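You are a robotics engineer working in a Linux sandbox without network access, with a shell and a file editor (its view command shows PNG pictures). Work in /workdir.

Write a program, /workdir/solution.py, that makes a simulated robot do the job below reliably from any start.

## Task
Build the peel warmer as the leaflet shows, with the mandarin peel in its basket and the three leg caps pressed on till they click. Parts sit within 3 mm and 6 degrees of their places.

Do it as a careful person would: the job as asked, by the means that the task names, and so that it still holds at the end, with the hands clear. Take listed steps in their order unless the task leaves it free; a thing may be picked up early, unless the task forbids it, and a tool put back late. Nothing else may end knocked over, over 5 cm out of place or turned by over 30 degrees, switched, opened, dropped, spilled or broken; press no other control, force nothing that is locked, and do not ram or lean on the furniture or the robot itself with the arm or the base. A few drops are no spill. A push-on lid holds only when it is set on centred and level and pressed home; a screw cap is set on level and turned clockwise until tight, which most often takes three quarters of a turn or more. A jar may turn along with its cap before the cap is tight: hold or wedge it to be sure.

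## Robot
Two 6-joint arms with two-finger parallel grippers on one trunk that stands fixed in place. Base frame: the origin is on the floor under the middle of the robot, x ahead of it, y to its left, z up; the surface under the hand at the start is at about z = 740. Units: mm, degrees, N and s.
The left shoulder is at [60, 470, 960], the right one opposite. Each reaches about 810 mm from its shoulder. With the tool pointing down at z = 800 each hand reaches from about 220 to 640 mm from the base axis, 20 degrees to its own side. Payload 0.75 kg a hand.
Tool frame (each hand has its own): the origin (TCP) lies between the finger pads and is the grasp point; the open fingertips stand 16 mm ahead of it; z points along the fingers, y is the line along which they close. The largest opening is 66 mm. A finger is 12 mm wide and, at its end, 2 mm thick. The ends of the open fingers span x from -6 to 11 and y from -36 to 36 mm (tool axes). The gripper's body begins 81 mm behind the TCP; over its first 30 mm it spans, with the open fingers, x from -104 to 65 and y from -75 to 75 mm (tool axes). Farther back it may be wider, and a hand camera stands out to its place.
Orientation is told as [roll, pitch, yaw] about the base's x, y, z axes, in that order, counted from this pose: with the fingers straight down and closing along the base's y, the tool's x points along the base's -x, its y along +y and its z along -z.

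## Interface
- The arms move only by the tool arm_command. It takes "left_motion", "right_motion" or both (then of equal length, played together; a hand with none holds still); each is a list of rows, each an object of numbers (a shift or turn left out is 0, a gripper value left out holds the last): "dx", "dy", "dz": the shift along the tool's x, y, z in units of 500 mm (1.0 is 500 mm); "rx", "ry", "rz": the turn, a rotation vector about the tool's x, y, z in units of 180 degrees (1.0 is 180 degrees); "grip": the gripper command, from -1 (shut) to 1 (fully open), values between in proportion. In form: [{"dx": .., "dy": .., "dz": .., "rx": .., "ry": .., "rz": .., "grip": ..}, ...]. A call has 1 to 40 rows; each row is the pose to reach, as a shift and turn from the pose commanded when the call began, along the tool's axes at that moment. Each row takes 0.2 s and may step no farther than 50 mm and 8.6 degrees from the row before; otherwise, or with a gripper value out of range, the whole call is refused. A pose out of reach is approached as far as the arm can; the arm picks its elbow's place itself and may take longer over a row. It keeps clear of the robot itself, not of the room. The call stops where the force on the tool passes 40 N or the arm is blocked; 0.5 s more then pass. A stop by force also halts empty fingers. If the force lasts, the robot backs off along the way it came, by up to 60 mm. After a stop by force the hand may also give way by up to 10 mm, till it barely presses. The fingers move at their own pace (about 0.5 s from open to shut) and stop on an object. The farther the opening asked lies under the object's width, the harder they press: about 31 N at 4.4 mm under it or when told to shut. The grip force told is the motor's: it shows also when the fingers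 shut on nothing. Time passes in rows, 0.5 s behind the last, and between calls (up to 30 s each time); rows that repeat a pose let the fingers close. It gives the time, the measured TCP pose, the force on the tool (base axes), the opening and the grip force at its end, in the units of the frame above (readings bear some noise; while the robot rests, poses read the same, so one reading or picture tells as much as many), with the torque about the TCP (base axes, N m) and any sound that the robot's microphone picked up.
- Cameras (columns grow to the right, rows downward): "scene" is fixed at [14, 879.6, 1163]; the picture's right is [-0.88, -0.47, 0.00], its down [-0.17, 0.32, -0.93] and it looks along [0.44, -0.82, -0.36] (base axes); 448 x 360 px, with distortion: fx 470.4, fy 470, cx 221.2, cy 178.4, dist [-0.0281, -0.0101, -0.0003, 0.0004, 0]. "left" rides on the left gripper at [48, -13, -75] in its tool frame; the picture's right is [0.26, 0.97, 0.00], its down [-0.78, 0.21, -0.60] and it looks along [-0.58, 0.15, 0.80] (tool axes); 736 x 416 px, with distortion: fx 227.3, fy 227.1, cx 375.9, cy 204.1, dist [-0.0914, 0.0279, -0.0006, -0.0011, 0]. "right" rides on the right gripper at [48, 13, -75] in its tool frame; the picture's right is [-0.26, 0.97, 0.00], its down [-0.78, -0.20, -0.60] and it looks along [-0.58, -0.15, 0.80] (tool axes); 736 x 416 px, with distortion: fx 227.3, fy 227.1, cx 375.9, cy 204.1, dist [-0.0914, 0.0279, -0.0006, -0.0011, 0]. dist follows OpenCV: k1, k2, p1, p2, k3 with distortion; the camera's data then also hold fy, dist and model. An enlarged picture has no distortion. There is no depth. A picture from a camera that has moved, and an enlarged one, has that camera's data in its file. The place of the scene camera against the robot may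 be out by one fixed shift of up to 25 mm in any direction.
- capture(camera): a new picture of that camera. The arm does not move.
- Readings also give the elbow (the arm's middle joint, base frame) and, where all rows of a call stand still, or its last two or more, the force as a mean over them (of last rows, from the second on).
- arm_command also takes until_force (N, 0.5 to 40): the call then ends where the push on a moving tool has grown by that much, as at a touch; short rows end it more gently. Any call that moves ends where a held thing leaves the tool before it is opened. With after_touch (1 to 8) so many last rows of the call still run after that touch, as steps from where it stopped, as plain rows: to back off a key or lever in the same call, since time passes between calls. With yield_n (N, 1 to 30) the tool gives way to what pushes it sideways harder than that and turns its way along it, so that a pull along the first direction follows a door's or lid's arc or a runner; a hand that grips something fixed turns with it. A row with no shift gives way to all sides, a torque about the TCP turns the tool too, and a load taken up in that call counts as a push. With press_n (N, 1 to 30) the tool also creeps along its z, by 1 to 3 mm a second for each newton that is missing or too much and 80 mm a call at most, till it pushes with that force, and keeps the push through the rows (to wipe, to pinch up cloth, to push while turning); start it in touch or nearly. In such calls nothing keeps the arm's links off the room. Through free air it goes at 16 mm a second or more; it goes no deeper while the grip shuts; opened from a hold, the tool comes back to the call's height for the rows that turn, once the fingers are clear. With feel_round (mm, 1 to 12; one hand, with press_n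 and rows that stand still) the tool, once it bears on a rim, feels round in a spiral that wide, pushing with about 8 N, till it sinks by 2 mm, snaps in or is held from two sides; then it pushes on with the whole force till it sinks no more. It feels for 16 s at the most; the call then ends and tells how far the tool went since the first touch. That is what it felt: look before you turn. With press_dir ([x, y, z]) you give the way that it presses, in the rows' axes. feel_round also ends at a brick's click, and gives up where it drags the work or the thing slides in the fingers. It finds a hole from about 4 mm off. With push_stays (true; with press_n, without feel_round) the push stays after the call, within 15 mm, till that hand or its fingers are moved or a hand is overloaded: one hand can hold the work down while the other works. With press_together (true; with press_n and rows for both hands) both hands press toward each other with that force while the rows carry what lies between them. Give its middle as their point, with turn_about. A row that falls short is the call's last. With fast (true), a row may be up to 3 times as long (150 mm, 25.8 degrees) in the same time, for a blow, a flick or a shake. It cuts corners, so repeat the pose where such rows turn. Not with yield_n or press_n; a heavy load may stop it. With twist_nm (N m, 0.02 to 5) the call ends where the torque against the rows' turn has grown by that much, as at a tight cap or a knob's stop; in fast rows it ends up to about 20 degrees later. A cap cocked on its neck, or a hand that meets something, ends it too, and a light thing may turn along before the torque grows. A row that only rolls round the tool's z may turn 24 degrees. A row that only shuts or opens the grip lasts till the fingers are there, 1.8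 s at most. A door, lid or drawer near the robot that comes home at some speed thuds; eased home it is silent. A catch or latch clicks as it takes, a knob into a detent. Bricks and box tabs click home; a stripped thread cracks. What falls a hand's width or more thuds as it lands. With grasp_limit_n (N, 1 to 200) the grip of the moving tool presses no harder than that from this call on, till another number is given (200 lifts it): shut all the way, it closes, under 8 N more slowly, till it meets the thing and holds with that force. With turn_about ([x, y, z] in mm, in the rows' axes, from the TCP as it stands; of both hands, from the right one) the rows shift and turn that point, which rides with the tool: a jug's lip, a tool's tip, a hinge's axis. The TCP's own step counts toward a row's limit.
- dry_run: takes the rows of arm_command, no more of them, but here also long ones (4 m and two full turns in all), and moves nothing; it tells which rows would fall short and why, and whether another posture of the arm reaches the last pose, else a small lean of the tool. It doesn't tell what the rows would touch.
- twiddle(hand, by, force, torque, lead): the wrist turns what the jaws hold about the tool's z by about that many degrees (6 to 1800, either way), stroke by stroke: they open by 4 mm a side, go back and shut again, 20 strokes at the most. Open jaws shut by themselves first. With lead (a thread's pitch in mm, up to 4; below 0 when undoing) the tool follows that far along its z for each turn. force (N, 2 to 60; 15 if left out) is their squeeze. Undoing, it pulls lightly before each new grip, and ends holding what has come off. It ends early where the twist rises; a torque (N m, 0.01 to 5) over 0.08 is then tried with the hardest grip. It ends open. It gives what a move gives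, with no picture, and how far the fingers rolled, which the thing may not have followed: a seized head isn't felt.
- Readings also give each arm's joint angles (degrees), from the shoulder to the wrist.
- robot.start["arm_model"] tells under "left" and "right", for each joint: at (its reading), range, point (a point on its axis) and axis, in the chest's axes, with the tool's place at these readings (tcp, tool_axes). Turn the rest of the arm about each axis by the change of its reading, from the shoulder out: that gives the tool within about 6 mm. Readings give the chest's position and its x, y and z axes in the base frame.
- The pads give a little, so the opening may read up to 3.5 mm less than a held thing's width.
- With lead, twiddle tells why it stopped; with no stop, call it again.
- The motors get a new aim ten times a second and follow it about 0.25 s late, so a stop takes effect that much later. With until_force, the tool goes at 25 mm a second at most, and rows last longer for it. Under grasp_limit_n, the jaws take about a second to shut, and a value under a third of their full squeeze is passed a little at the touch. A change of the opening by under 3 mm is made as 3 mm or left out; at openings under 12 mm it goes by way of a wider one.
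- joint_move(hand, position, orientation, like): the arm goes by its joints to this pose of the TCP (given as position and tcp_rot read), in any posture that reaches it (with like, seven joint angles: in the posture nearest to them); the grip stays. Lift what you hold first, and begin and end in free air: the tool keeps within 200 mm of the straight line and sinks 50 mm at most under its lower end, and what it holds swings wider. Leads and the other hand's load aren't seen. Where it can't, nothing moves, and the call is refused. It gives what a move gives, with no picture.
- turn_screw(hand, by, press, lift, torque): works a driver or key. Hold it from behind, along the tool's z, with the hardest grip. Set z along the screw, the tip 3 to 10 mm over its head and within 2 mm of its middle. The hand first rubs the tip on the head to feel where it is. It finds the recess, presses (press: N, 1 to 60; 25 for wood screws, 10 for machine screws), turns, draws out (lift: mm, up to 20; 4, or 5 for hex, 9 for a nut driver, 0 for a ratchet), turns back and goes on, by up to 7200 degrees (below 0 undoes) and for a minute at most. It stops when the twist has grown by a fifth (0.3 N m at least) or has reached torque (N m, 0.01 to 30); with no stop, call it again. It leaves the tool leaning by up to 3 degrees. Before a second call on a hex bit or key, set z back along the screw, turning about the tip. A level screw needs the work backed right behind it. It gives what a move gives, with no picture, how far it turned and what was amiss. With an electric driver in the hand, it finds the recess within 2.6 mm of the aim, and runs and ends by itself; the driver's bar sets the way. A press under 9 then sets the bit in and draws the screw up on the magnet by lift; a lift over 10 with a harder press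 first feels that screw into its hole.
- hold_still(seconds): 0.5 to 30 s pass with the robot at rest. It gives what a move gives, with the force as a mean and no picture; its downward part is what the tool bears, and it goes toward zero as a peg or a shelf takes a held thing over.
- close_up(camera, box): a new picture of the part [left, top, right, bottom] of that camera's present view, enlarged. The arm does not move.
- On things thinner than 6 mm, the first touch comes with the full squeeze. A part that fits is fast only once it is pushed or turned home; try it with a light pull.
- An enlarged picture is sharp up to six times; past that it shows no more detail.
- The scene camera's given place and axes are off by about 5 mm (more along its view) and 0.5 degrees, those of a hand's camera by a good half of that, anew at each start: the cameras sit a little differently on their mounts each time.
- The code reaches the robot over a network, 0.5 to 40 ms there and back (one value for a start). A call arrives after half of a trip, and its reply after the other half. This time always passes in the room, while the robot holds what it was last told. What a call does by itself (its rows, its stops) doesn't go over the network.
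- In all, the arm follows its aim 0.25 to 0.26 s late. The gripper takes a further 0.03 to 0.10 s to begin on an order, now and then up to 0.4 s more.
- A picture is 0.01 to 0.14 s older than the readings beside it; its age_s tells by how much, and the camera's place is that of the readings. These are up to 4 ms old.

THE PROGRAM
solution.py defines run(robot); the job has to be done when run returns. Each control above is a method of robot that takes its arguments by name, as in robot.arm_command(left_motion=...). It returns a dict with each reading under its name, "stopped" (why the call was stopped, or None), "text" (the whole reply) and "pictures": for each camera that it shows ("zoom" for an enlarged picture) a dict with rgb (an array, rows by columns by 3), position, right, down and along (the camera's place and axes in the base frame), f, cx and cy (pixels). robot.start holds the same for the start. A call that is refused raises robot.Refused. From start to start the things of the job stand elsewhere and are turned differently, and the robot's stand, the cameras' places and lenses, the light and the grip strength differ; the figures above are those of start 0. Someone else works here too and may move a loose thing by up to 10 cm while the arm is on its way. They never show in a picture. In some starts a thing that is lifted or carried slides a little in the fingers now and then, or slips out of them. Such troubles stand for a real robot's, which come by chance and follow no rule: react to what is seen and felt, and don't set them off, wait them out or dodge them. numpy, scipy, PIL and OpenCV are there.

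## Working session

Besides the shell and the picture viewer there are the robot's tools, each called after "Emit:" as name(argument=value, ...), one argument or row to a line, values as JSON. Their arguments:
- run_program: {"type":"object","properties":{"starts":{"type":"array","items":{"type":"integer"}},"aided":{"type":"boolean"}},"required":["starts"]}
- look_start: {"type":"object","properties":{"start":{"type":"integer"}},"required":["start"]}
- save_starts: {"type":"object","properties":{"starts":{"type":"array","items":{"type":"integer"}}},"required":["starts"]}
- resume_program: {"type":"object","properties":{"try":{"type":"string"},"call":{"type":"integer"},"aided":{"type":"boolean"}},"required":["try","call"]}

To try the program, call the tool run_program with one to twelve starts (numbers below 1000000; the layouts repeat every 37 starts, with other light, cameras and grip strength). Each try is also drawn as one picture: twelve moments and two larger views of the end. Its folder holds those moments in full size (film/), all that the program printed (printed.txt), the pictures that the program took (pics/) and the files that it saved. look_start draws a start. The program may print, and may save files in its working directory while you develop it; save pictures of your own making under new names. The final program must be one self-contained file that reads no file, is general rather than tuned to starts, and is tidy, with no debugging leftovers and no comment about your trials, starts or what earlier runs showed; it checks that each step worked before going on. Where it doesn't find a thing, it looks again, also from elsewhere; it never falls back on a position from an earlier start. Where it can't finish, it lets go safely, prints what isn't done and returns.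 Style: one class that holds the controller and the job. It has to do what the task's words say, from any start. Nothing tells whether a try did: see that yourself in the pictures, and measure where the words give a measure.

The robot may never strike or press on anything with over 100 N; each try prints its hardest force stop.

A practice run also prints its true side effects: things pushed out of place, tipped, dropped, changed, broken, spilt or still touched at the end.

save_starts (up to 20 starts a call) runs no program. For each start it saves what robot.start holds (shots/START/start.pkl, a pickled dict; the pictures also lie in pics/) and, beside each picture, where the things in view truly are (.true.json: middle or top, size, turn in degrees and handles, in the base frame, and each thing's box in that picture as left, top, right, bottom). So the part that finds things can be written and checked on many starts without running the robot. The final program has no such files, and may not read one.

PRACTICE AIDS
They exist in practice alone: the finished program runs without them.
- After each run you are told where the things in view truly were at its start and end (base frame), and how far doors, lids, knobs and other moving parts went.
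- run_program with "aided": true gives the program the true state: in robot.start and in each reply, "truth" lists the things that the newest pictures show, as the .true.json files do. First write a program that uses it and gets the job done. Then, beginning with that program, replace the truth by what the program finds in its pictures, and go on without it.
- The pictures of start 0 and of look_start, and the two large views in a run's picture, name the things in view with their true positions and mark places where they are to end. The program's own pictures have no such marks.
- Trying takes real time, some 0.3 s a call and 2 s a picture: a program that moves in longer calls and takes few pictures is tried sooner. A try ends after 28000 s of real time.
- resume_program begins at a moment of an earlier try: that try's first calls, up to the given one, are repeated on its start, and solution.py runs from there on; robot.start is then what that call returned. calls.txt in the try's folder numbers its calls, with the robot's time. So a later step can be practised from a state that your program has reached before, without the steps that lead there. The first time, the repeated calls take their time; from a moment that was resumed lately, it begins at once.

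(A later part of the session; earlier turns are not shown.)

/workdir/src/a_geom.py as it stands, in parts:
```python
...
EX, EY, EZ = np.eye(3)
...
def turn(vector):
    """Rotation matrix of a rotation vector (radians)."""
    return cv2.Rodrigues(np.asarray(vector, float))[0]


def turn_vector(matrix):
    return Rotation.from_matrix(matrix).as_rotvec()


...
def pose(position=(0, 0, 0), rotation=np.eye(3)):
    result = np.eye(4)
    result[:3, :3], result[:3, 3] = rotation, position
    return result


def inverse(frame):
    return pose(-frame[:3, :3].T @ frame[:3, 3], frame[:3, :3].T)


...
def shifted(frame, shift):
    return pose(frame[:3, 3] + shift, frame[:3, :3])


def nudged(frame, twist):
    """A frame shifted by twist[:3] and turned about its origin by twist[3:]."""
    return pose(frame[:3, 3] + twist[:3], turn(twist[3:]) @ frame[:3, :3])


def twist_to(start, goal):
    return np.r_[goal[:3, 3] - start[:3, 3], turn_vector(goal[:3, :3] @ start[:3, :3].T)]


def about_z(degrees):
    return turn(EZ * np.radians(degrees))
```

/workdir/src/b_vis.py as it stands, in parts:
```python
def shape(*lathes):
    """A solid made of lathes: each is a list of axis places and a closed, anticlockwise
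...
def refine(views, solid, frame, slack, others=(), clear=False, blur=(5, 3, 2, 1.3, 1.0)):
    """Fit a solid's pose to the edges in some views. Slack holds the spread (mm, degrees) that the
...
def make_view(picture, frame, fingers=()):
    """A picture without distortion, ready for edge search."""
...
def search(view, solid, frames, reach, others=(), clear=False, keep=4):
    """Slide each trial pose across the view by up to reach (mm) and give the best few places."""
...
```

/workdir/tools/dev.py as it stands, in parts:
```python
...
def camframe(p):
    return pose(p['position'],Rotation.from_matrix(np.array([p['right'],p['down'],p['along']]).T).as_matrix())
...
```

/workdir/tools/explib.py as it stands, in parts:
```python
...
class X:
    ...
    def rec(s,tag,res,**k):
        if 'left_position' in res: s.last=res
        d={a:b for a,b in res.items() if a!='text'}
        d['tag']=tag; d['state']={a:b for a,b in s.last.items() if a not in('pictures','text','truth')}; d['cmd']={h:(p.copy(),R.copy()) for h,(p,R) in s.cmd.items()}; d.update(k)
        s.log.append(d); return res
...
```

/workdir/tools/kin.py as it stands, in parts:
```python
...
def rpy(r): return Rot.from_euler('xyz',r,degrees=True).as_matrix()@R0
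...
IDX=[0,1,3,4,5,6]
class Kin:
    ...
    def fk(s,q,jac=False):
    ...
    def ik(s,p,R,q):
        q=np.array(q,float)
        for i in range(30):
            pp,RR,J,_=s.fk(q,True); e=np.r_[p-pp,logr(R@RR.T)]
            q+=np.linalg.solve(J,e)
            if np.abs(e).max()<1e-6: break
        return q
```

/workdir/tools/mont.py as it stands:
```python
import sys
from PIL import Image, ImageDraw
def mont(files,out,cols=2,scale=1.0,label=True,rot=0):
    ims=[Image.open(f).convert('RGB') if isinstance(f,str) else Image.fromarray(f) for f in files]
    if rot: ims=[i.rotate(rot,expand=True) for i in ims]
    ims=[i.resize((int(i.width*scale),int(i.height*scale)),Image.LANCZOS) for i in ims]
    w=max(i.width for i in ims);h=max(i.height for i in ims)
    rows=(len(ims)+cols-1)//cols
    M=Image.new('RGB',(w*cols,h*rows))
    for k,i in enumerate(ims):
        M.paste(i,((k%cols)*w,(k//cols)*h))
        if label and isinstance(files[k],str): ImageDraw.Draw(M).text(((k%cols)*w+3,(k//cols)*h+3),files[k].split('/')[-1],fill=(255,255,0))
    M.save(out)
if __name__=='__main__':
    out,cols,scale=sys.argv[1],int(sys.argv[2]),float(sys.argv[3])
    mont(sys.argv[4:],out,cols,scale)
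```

View /workdir/scratch/a.png

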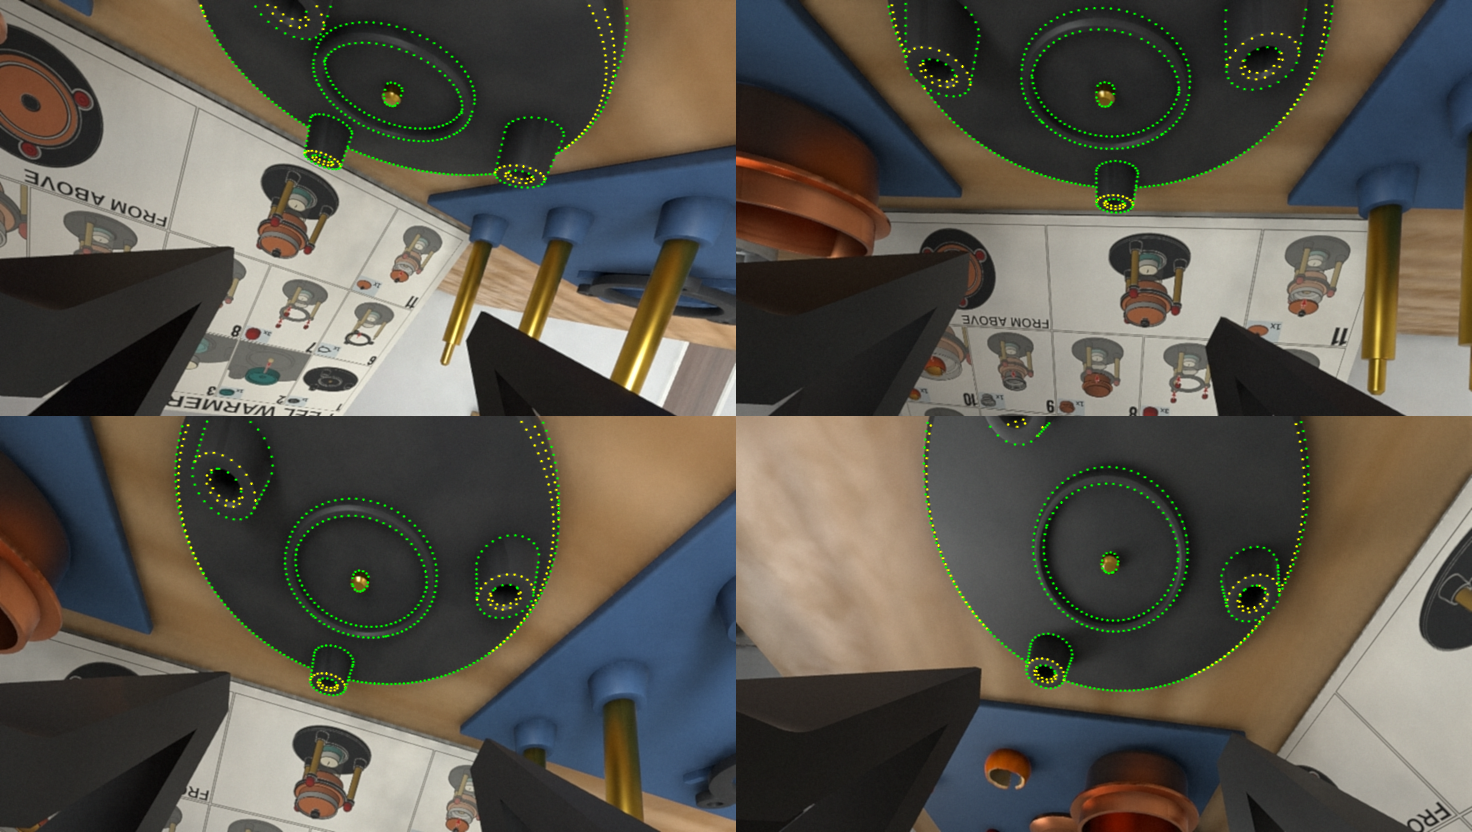

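```bash
cd /workdir; cat > src/c_shapes.py <<'E'


AXIS = [(0, 0)]
SOCKETS = [(62 * np.cos(a), 62 * np.sin(a)) for a in np.radians([0, 120, 240])]
SHAPES = {
    "base": shape((AXIS, [(0, 0), (79.8, 0), (79.8, 10, .3), (78.2, 12, .3), (0, 12)]),
                  (SOCKETS, [(5.1, 12), (11.9, 12, .3), (10.4, 30, .7), (6, 30, .5), (5.1, 28.6, .7)]),
                  (AXIS, [(0, 12), (3.6, 12, .5), (3.6, 15.6), (2.5, 17.5), (0, 17.5)]),
                  (AXIS, [(29.9, 12), (33.8, 12), (33.8, 15.2), (32.8, 16.2), (30.9, 16.2), (29.9, 15.2)])),
}
E
cat > scratch/f4.py <<'E'
exec(open('/workdir/tools/dev.py').read())
B=SHAPES['base']; out={}
for s,c0 in((0,[476,67,740]),(22,[476,3,740])):
  L=pickle.load(open(f'runs/007_start{s}/log.pkl','rb'))
  for d in [d for d in L if d['tag']=='cal_z']:
    p=d['pictures']['zoom']; v=make_view(p,camframe(p))
    T=pose(c0,about_z(1)); eye=v.frame[:3,3]
    c=search(v,B,[shifted(T,(T[:3,3]-eye)*k) for k in(-.06,-.03,0,.03,.06)],30,keep=2)
    r=max((refine([v],B,x,(20,10),blur=(8,5,3,2,1.3,1)) for x in c),key=lambda r:r.found)
    r=refine([v],B,r.frame,(20,10),blur=(2,1.3,1,1))
    out.setdefault((s,d['cam']),[]).append(dict(cam=v.frame,obj=r.frame,found=r.found,info=r.information,state=d['state']))
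pickle.dump(out,open('scratch/cal.pkl','wb'))
for k,v in out.items(): print(k,np.array([x['found'] for x in v]).min(), np.sqrt(np.diag(np.linalg.inv(v[0]['info'])))*[1,1,1,57,57,57])
E
python3 scratch/f4.py
cat > scratch/f5.py <<'E'
exec(open('/workdir/tools/dev.py').read())
from kin import *
from scipy.optimize import least_squares
D=pickle.load(open('scratch/cal.pkl','rb'))
for (s,h),V in D.items():
    st=pickle.load(open(f'shots/{s}/start.pkl','rb')); K=Kin(st,h); rec=[]; M=[]
    for v in V:
        d=v['state']; T=pose(d[h+'_position'],rpy(d[h+'_tcp_rot'])); M.append(inverse(T)@v['cam'])
    M0=pose(np.mean([m[:3,3] for m in M],0),Rotation.from_matrix([m[:3,:3] for m in M]).mean().as_matrix())
    prev=None
    for v in V:
        d=v['state']; q=np.radians(np.array(d[h+'_joint angles'])[IDX]); T=v['cam']@inverse(M0); q=K.ik(T[:3,3],T[:3,:3],q)
        p,R,J,P=K.fk(q,True); A=J[3:].T
        # gravity torque: masses on upper arm, forearm, hand
        ms=[(0.9,(P[1]+P[2])/2,1),(0.9,(P[2]+P[4])/2,2),(0.9,p-110*R[:,2],5)]
        g=np.array([sum(A[j]@np.cross(c-P[j],[0,0,-9.81*m])/1000 for m,c,k in ms if k>=j) for j in range(6)])
        sg=np.zeros(6) if prev is None else np.where(np.abs(q-prev[0])>np.radians(.3),np.sign(q-prev[0]),prev[1]); prev=(q,sg)
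        rec.append((q,g,sg,inverse(v['cam'])@v['obj']))
    B0=pose([476,67 if s==0 else 3,740],about_z(1 if s==0 else 0))
    def res(x,use):
        o=[];M=M0.copy();M=nudged(M,x[18:24]*[1,1,1,.01745,.01745,.01745])
        for q,g,sg,Z in rec:
            qq=q+np.radians(x[:6]+x[6:12]*g*use[0]+x[12:18]*sg*use[1]); T=pose(*K.fk(qq))@M@Z
            o.append(twist_to(B0,T)*[1,1,1,57.3,57.3,57.3])
        return np.array(o)
    print(s,h,'M0',M0[:3,3],'sd',np.std([twist_to(M0,m) for m in M],0)*[1,1,1,57,57,57],'raw',res(np.zeros(24),(0,0)).std(0))
    for use in((0,0),(1,0),(1,1)):
        x=least_squares(lambda x:np.r_[(res(x,use)*[1,1,1,3,3,3]).ravel(),x[:18]*.2,x[18:21]*.2,x[21:]*2],np.zeros(24),loss='soft_l1').x
        r=res(x,use); print('  ',use,'rms',np.sqrt((r**2).mean(0)),'off',x[:6],'\n        sag',x[6:12],'lash',x[12:18],'cam',x[18:])
    pickle.dump((r,rec),open(f'scratch/r_{s}_{h}.pkl','wb'))
E
python3 scratch/f5.py
```

```text
(0, 'left') 0.624412728578968 [0.32 0.29 0.46 0.3  0.28 0.22]
(0, 'right') 0.6155586548619945 [0.32 0.32 0.43 0.27 0.27 0.24]
(22, 'left') 0.6792017851802385 [0.33 0.3  0.49 0.3  0.28 0.2 ]
(22, 'right') 0.6260245554283449 [0.17 0.24 0.51 0.35 0.35 0.19]
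0 left M0 [ 47.39 -12.01 -73.77] sd [0.52 0.69 0.2  0.03 0.04 0.03] raw [5.47 2.56 3.39 0.17 0.67 0.74]
   (0, 0) rms [0.33 0.27 0.73 0.08 0.08 0.03] off [ 0.8   1.56 -1.65 -3.59  2.76 -0.36] 
        sag [-0. -0.  0. -0. -0. -0.] lash [-0.  0. -0.  0.  0. -0.] cam [-2.04  2.71 -6.21  0.31 -0.2  -0.01]
   (1, 0) rms [0.25 0.21 0.25 0.09 0.1  0.05] off [ 0.78  2.54 -2.17 -3.61  2.69 -0.4 ] 
        sag [-0.   -0.1   0.12 -0.93 -0.47 -0.02] lash [ 0. -0.  0.  0. -0. -0.] cam [-1.93  2.45 -7.2   0.33 -0.1  -0.01]
   (1, 1) rms [0.23 0.21 0.23 0.09 0.1  0.05] off [ 0.78  2.56 -2.36 -3.61  2.68 -0.4 ] 
        sag [-0.   -0.1   0.17 -0.95 -0.48 -0.02] lash [-0.01 -0.    0.01 -0.    0.    0.  ] cam [-1.92  2.43 -7.32  0.33 -0.1  -0.01]
0 right M0 [ 48.02  13.18 -74.59] sd [0.28 0.23 0.17 0.04 0.03 0.03] raw [ 2.35  7.45 10.1   0.79  0.12  0.78]
   (0, 0) rms [0.16 0.17 0.26 0.06 0.09 0.05] off [-2.29 -0.29  0.25  5.22  1.45 -0.62] 
        sag [ 0. -0. -0.  0. -0.  0.] lash [ 0. -0.  0.  0. -0.  0.] cam [ 4.78 -1.95 -3.9  -0.4  -0.05  0.02]
   (1, 0) rms [0.16 0.17 0.24 0.06 0.06 0.03] off [-2.28  0.02  0.57  5.22  1.53 -0.59] 
        sag [ 0.   -0.03 -0.09 -0.38 -0.45  0.  ] lash [-0.  0. -0.  0. -0. -0.] cam [ 4.98 -1.99 -4.23 -0.42  0.03  0.02]
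   (1, 1) rms [0.16 0.16 0.24 0.06 0.06 0.03] off [-2.28 -0.    0.99  5.21  1.52 -0.58] 
        sag [ 0.   -0.03 -0.19 -0.38 -0.44  0.  ] lash [-0.   -0.   -0.01  0.   -0.   -0.  ] cam [ 4.98 -2.   -4.26 -0.43  0.03  0.02]
22 left M0 [ 48.46 -11.92 -74.33] sd [0.34 0.24 0.21 0.03 0.04 0.03] raw [2.21 0.85 1.11 0.21 0.18 0.21]
   (0, 0) rms [0.2  0.12 0.15 0.08 0.05 0.02] off [ 0.46  0.42 -0.69 -1.07  0.6  -2.1 ] 
        sag [ 0. -0.  0. -0. -0. -0.] lash [ 0. -0.  0.  0. -0. -0.] cam [-2.44 -0.35 -3.93  0.26 -0.15  0.03]
   (1, 0) rms [0.17 0.12 0.16 0.07 0.05 0.02] off [ 0.44  0.37  0.32 -1.03  0.64 -2.14] 
        sag [ 0.    0.01 -0.26 -0.04  0.04  0.  ] lash [-0.  0.  0. -0.  0.  0.] cam [-2.33 -0.48 -3.86  0.24 -0.15  0.03]
   (1, 1) rms [0.17 0.12 0.15 0.07 0.05 0.02] off [ 0.44  0.38  0.37 -1.02  0.64 -2.15] 
        sag [ 0.    0.01 -0.28 -0.03  0.03  0.01] lash [-0.    0.01  0.01  0.    0.01  0.  ] cam [-2.32 -0.51 -3.87  0.23 -0.15  0.03]
22 right M0 [ 48.44  12.93 -74.7 ] sd [0.2  0.21 0.15 0.04 0.04 0.03] raw [3.17 2.16 3.74 0.08 0.33 0.43]
   (0, 0) rms [0.15 0.28 0.51 0.07 0.07 0.02] off [-0.64 -0.64  1.05  2.4  -1.67  0.93] 
        sag [-0. -0. -0.  0.  0. -0.] lash [-0. -0. -0. -0. -0. -0.] cam [ 2.24  1.85  0.48 -0.01 -0.29 -0.  ]
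   (1, 0) rms [0.12 0.2  0.19 0.1  0.04 0.03] off [-0.69 -1.25  0.26  2.47 -1.76  0.85] 
        sag [-0.    0.05  0.24  0.1   0.05 -0.03] lash [-0.  0.  0. -0. -0.  0.] cam [ 1.99  2.19  0.86  0.02 -0.28 -0.  ]
   (1, 1) rms [0.12 0.2  0.19 0.09 0.04 0.03] off [-0.69 -1.26  0.29  2.47 -1.77  0.85] 
        sag [-0.    0.05  0.23  0.09  0.08 -0.02] lash [-0. -0.  0. -0.  0.  0.] cam [ 2.02  2.2   0.88  0.02 -0.28 -0.  ]
```

```bash
cd /workdir; python3 - <<'E'
import pickle,sys
sys.path.insert(0,'tools')
from mont import mont
L=pickle.load(open('runs/008_start0/log.pkl','rb'))
Z=[d for d in L if d['tag']=='own_z']; F=[d for d in L if d['tag']=='own']
print([(d['cam'],d['state'][d['cam']+'_gripper_width']) for d in Z])
mont([Z[k]['pictures']['zoom']['rgb'] for k in(1,5,9)]+[F[k]['pictures'][F[k]['cam']]['rgb'] for k in(1,5,9)],'scratch/a.png',3,.8)
E
```

```text
[('right', 66.0), ('left', 66.0), ('right', 50.0), ('left', 50.0), ('right', 33.0), ('left', 33.0), ('right', 16.0), ('left', 17.0), ('right', 0.0), ('left', 0.0)]
```

View /workdir/scratch/a.png

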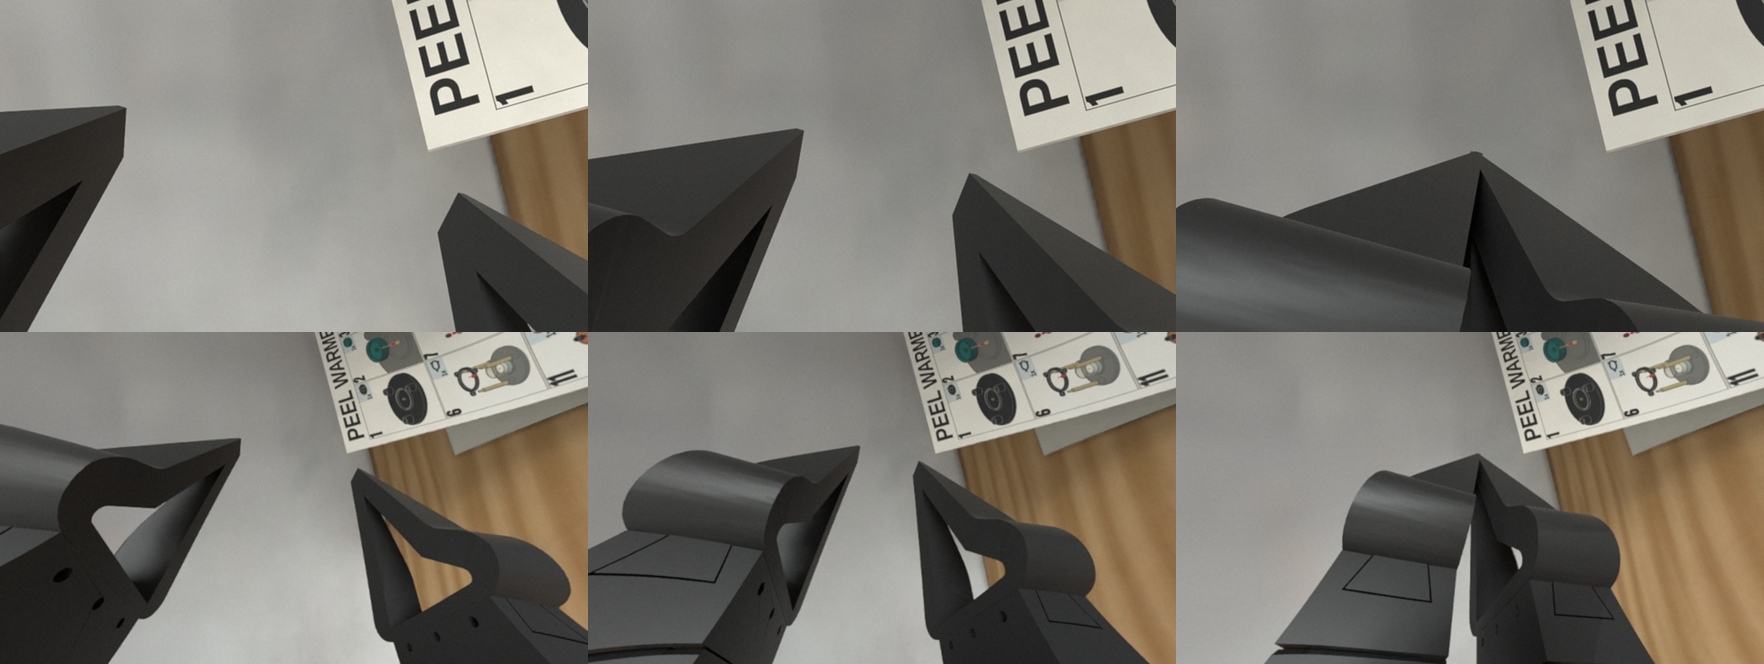

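```bash
cd /workdir; cat > src/d_kin.py <<'E'


HANDS = ("left", "right")
TOOL_DOWN = np.diag([-1.0, 1.0, -1.0])
JOINT_LOW = np.radians([-150, -60, 8, -168, 8, -168])
JOINT_HIGH = np.radians([150, 78, 150, 168, 120, 168])


def about_y(radians):
    return turn(EY * radians)


def leaning(azimuth, lean):
    """Tool axes with the fingers leaning toward an azimuth, the camera behind them."""
    return about_z(azimuth) @ about_y(-np.radians(lean)) @ TOOL_DOWN


def chain(arm, q):
    """The tool's pose at some joint angles, with each joint's axis and a point on it."""
    waist = turn(EZ * q[0])
    upper, fore = waist @ about_y(q[1]), waist @ about_y(q[1] + q[2])
    rolled = fore @ turn(EZ * q[3])
    hand = rolled @ about_y(q[4]) @ turn(EZ * q[5])
    elbow = arm.shoulder + arm.links[0] * upper[:, 2]
    wrist = elbow + arm.links[1] * fore[:, 2]
    axes = np.array([EZ, waist[:, 1], waist[:, 1], fore[:, 2], rolled[:, 1], hand[:, 2]])
    points = np.array([arm.shoulder, arm.shoulder, elbow, wrist, wrist, wrist])
    return pose(wrist + arm.links[2] * hand[:, 2], hand), axes, points


def forward(arm, q):
    return chain(arm, q)[0]


def jacobian(arm, q, point):
    """The twist of the hand about a point, for each joint's turn."""
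    _, axes, points = chain(arm, q)
    return np.vstack([np.cross(axes, point - points).T, axes.T])


def solve_joints(arm, frame):
    """Joint angles for a tool pose, with the elbow up and the wrist bent down."""
    upper, fore, tool = arm.links
    x, y, z = frame[:3, 3] - tool * frame[:3, 2] - arm.shoulder
    bend = np.arccos(np.clip((x * x + y * y + z * z - upper ** 2 - fore ** 2) / (2 * upper * fore), -1, 1))
    waist = np.arctan2(y, x)
    shoulder = np.arctan2(np.hypot(x, y), z) - np.arctan2(fore * np.sin(bend), upper + fore * np.cos(bend))
    rest = (turn(EZ * waist) @ about_y(shoulder + bend)).T @ frame[:3, :3]
    return np.array([waist, shoulder, bend, np.arctan2(rest[1, 2], rest[0, 2]),
                     np.arccos(np.clip(rest[2, 2], -1, 1)), np.arctan2(rest[2, 1], -rest[2, 0])])


def joint_errors(arm, q, trim):
    """How far the links stand from the motors' readings: an offset, and a sag under their weight."""
    tool, axes, points = chain(arm, q)
    centres = np.array([(points[1] + points[2]) / 2, (points[2] + points[3]) / 2, tool[:3, 3] - 110 * tool[:3, 2]])
    carried = np.array([[1, 1, 1], [0, 1, 1], [0, 0, 1], [0, 0, 1]])
    levers = carried @ centres - carried.sum(axis=1)[:, None] * points[1:5]
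    torque = 0.009 * (axes[1:5, 1] * levers[:, 0] - axes[1:5, 0] * levers[:, 1])
    return np.radians(trim[:6] + np.r_[0, trim[6:10] * torque, 0])


def camera_mount(arm, trim):
    return arm.mount @ pose(trim[10:13], turn(np.radians(trim[13:16])))


def camera_at(arm, q, trim):
    return forward(arm, q + joint_errors(arm, q, trim)) @ camera_mount(arm, trim)


def tool_at(arm, q):
    """Where the fingers truly are at these readings."""
    return camera_at(arm, q, arm.trim) @ inverse(arm.eye)


def joints_for(arm, tool):
    """The readings at which the fingers truly have this pose."""
    links = solve_joints(arm, tool @ arm.eye @ inverse(camera_mount(arm, arm.trim)))
    return links - joint_errors(arm, links - np.radians(arm.trim[:6]), arm.trim)


def strain(q):
    """How awkward a posture is; infinite past the joints' ends."""
    if (q < JOINT_LOW).any() or (q > JOINT_HIGH).any():
        return np.inf
    _, _, elbow, roll, pitch, spin = np.abs(np.degrees(q))
    return (max(0, 45 - elbow) / 12) ** 2 + (max(0, 30 - pitch) / 8) ** 2 + (max(0, elbow - 125) / 12) ** 2 \
        + (roll / 90) ** 2 + (max(0, spin - 120) / 25) ** 2 + (max(0, pitch - 105) / 8) ** 2
E
cat > src/e_ctl.py <<'E'


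class PeelWarmerJob:
    """The arm controller and the job."""

    def __init__(self, robot):
        self.robot = robot
        self.arms = {hand: self.describe_arm(hand) for hand in HANDS}
        self.read(robot.start)

    # ---- Arms

    def describe_arm(self, hand):
        start = self.robot.start
        model = start["arm_model"][hand]
        shoulder, elbow, wrist = (np.array(model["point"][k]) for k in (1, 3, 5))
        links = np.linalg.norm([elbow - shoulder, wrist - elbow, model["tcp"] - wrist], axis=1)
        mount = inverse(self.read_pose(start, hand)) @ self.picture_pose(start["pictures"][hand])
        lag = np.radians([[-0.06, -1.2, -0.45, -0.1, -0.2, -0.15], [0.06, 0.35, 0.45, 0.1, 0.1, 0.15]])
        return Record(hand=hand, shoulder=shoulder + start["chest position"], links=links, mount=mount, eye=mount,
                      trim=np.zeros(16), lag=lag, aim=None, opening=66.0)

    @staticmethod
    def read_pose(reading, hand):
        rotation = Rotation.from_euler("xyz", reading[hand + "_tcp_rot"], degrees=True).as_matrix()
        return pose(reading[hand + "_position"], rotation @ TOOL_DOWN)

    @staticmethod
    def picture_pose(picture):
        axes = np.array([picture["right"], picture["down"], picture["along"]]).T
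        return pose(picture["position"], Rotation.from_matrix(axes).as_matrix())

    def read(self, reading):
        for hand, arm in self.arms.items():
            arm.q = solve_joints(arm, self.read_pose(reading, hand))
            arm.width = reading[hand + "_gripper_width"]
        return reading

    def take_aim(self, arm):
        """Give the motors a known aim at the arm's present place."""
        aim = forward(arm, arm.q + arm.lag.mean(axis=0))
        angles = Rotation.from_matrix(aim[:3, :3] @ TOOL_DOWN).as_euler("xyz", degrees=True)
        self.read(self.robot.joint_move(hand=arm.hand, position=aim[:3, 3].tolist(), orientation=angles.tolist()))
        arm.aim = solve_joints(arm, aim)

    def send(self, arm, aims, pace=45.0, rest=2, **options):
        """Lead the motors through some joint aims, at most pace (mm) in a row, and let them rest."""
        rows, last = [], arm.aim
        for aim in aims:
            count = 1
            while True:
                steps = [last + (aim - last) * k / count for k in range(count + 1)]
                frames = [forward(arm, q) for q in steps]
                moves = np.array([twist_to(a, b) for a, b in zip(frames, frames[1:])])
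                excess = max(np.linalg.norm(moves[:, :3], axis=1).max() / pace,
                             np.degrees(np.linalg.norm(moves[:, 3:], axis=1).max()) / 8,
                             np.degrees(np.abs(aim - last).max()) / count / 12)
                if excess <= 1:
                    break
                count = int(np.ceil(count * excess))
            rows += steps[1:]
            last = aim
        rows += [last] * rest
        while rows:
            origin, batch = inverse(forward(arm, arm.aim)), []
            for q in rows[:40]:
                step = origin @ forward(arm, q)
                if batch and angle_of(step) > 150:
                    break
                values = np.r_[step[:3, 3] / 500, turn_vector(step[:3, :3]) / np.pi, arm.opening / 33 - 1]
                batch.append(dict(zip(("dx", "dy", "dz", "rx", "ry", "rz", "grip"), values.tolist())))
            reply = self.read(self.robot.arm_command(**{arm.hand + "_motion": batch}, **options))
            arm.aim, rows = rows[len(batch) - 1], rows[len(batch):]
        return reply

    def drive(self, arm, path, pace=45.0, rest=2, learn=True):
        """Bring the readings along a joint path. Each aim leads its joint by the lag that friction causes."""
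        aims, last, lead = [], arm.q, np.clip(arm.aim - arm.q, *arm.lag)
        start = arm.q
        for q in path:
            way = np.clip((q - last) / np.radians(0.06), -1, 1)
            lead = lead + np.abs(way) * (np.where(way > 0, arm.lag[1], arm.lag[0]) - lead)
            aims.append(q + lead)
            last = q
        reply = self.send(arm, aims, pace, rest)
        if learn and rest:
            before = path[-2] if len(path) > 1 else start
            for side, sign in enumerate((-1, 1)):
                moved = (sign * (arm.q - before) > np.radians(0.15)) & (sign * way > 0.9)
                arm.lag[side] += 0.4 * moved * np.clip(arm.aim - arm.q - arm.lag[side], -0.015, 0.015)
        return reply
E
cat >> src/a_geom.py <<'E'


def angle_of(frame):
    return np.degrees(np.linalg.norm(turn_vector(frame[:3, :3])))
E
cat > tools/hooks.py <<'E'


import pickle, time, io
class Spy:
    """development only: logs every call"""
    def __init__(s,robot): s._r=robot; s.log=[]; s.start=robot.start; s.Refused=robot.Refused; s.tag=''; s.job=None
    def __getattr__(s,n):
        f=getattr(s._r,n)
        def g(**k):
            r=f(**k)
            d={a:b for a,b in r.items() if a not in('text','pictures') and not a.startswith('chest')}
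            d['pictures']={c:{a:(cv2.imencode('.jpg',b[...,::-1],[1,96,cv2.IMWRITE_JPEG_SAMPLING_FACTOR,cv2.IMWRITE_JPEG_SAMPLING_FACTOR_444])[1] if a=='rgb' else b) for a,b in p.items()} for c,p in r.get('pictures',{}).items()}
            d.update(call=n,args={a:b for a,b in k.items() if 'motion' not in a},tag=s.tag); s.log.append(d); s.last=r
            return r
        return g
    def note(s,**k): s.log[-1].update(k)
    def save(s): pickle.dump(s.log,open('log.pkl','wb'))
E
cat > scratch/x1.py <<'E'
def run(robot):
    r=Spy(robot); j=PeelWarmerJob(r)
    try:
        for h in HANDS:
            a=j.arms[h]; j.take_aim(a); r.note(aim=a.aim,q=a.q,h=h,k='aim')
        j.drive(j.arms['right'],[joints_for(j.arms['right'],pose([330,-400,1000],TOOL_DOWN))])
        for h in HANDS:
            a=j.arms[h]; s=1 if h=='left' else -1
            T=pose([480,s*10,920],leaning(-s*47,30))
            def go(T,k,rest=2,**o):
                q=joints_for(a,T); j.drive(a,[q],rest=rest,**o); r.note(aim=a.aim,q=a.q,goal=q,h=h,k=k,err=twist_to(T,tool_at(a,a.q)),lag=a.lag.copy())
            go(T,'first')
            for k in range(5):
                j.send(a,[a.aim],rest=1); r.note(aim=a.aim,q=a.q,h=h,k='still',err=twist_to(T,tool_at(a,a.q)))
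            rng=np.random.default_rng(0)
            for n in range(8):
                T2=shifted(T,rng.uniform(-1,1,3)*[15,15,20])
                go(T2,'move')
                for k in range(3): go(T2,'fix')
            for n in range(8): go(shifted(T,[0,0,20-5*n]),'down',rest=1)
            j.drive(a,[joints_for(a,pose([330,s*400,1000],TOOL_DOWN))])
    finally: r.save()
E
cat > tools/mk.sh <<'E'
#!/bin/bash
# mk.sh extra.py : development build
cd /workdir; cat src/[a-y]_*.py tools/hooks.py "$@" > solution.py
E
chmod +x tools/mk.sh; tools/mk.sh scratch/x1.py; python3 - <<'E'
exec(open('/workdir/solution.py').read())
class R: start=pickle.load(open('/workdir/shots/0/start.pkl','rb'))
j=PeelWarmerJob(R)
for a in j.arms.values(): print(a.links,a.shoulder,np.degrees(a.q).round(2),R.start[a.hand+'_joint angles'],a.mount.round(3), twist_to(forward(a,a.q),j.read_pose(R.start,a.hand)).round(3))
E
```

```text
[305.82050291 299.96728155 199.72428495] [ 60.  470.  960.1] [-4.099e+01  1.981e+01  7.140e+01  6.000e-02  8.964e+01 -4.079e+01] [41.0, 8.6, 0.0, 82.6, 0.0, 89.7, 40.8] [[  0.256  -0.776  -0.577  46.926]
 [  0.967   0.205   0.153 -13.487]
 [ -0.     -0.597   0.803 -73.958]
 [  0.      0.      0.      1.   ]] [ 0. -0.  0. -0. -0. -0.]
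[305.84422506 300.028282   199.73156986] [  60.  -470.   960.1] [ 5.456e+01  3.988e+01  4.765e+01 -6.000e-02  9.341e+01  5.435e+01] [54.6, 28.7, 0.0, 58.8, 0.0, 93.6, 54.3] [[-2.5600e-01 -7.7600e-01 -5.7700e-01  4.8503e+01]
 [ 9.6700e-01 -2.0500e-01 -1.5300e-01  1.3324e+01]
 [ 1.0000e-03 -5.9700e-01  8.0200e-01 -7.4773e+01]
 [ 0.0000e+00  0.0000e+00  0.0000e+00  1.0000e+00]] [-0. -0.  0.  0. -0.  0.]
```

Emit:
run_program(
  starts=[22],
)

```text
start 22: the program ran to its end; ended at 111 s after 97 calls; force stops 0; side effects: none; picture: runs/009_start22/film.png
truly, at the start (base frame, mm): peel warmer base middle [476.0, 3.0, 755.0], turned -90.0 degrees; tealight holder middle [327.0, 430.0, 754.0], turned -78.0 degrees; tealight middle [294.0, 180.0, 755.0], turned -55.0 degrees; glass chimney middle [343.0, 336.0, 774.0], turned -90.0 degrees; brass leg middle [423.0, 166.0, 807.0], turned -90.0 degrees; brass leg middle [488.0, 166.0, 807.0], turned -90.0 degrees; brass leg middle [553.0, 166.0, 807.0], turned -90.0 degrees; pot ring middle [498.0, 326.0, 759.0], turned -90.0 degrees; copper pot middle [510.0, -158.0, 776.0], turned -90.0 degrees; steeping basket middle [616.0, -326.0, 764.0], turned -37.0 degrees; mandarin peel middle [359.0, -402.0, 758.0], turned 21.0 degrees; copper lid middle [407.0, -230.0, 764.0], turned -90.0 degrees; leg cap middle [436.0, -357.0, 757.0], turned 83.0 degrees; leg cap middle [354.0, -99.0, 757.0], turned 41.0 degrees; leg cap middle [291.0, -250.0, 757.0], turned -123.0 degrees; peel warmer parts board middle [443.0, 281.0, 753.0], turned -90.0 degrees
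truly, at the end (base frame, mm): peel warmer base middle [476.0, 3.0, 755.0], turned -90.0 degrees; tealight holder middle [327.0, 430.0, 754.0], turned -78.0 degrees; tealight middle [294.0, 180.0, 755.0], turned -55.0 degrees; glass chimney middle [343.0, 336.0, 774.0], turned -90.0 degrees; brass leg middle [423.0, 166.0, 807.0], turned -90.0 degrees; brass leg middle [488.0, 166.0, 807.0], turned -90.0 degrees; brass leg middle [553.0, 166.0, 807.0], turned -90.0 degrees; pot ring middle [498.0, 326.0, 759.0], turned -90.0 degrees; copper pot middle [510.0, -158.0, 776.0], turned -90.0 degrees; steeping basket middle [616.0, -326.0, 764.0], turned -37.0 degrees; mandarin peel middle [359.0, -402.0, 758.0], turned 21.0 degrees; copper lid middle [407.0, -230.0, 764.0], turned -90.0 degrees; leg cap middle [436.0, -357.0, 757.0], turned 83.0 degrees; leg cap middle [354.0, -99.0, 757.0], turned 41.0 degrees; leg cap middle [291.0, -250.0, 757.0], turned -123.0 degrees; peel warmer parts board middle [443.0, 281.0, 753.0], turned -90.0 degrees
```

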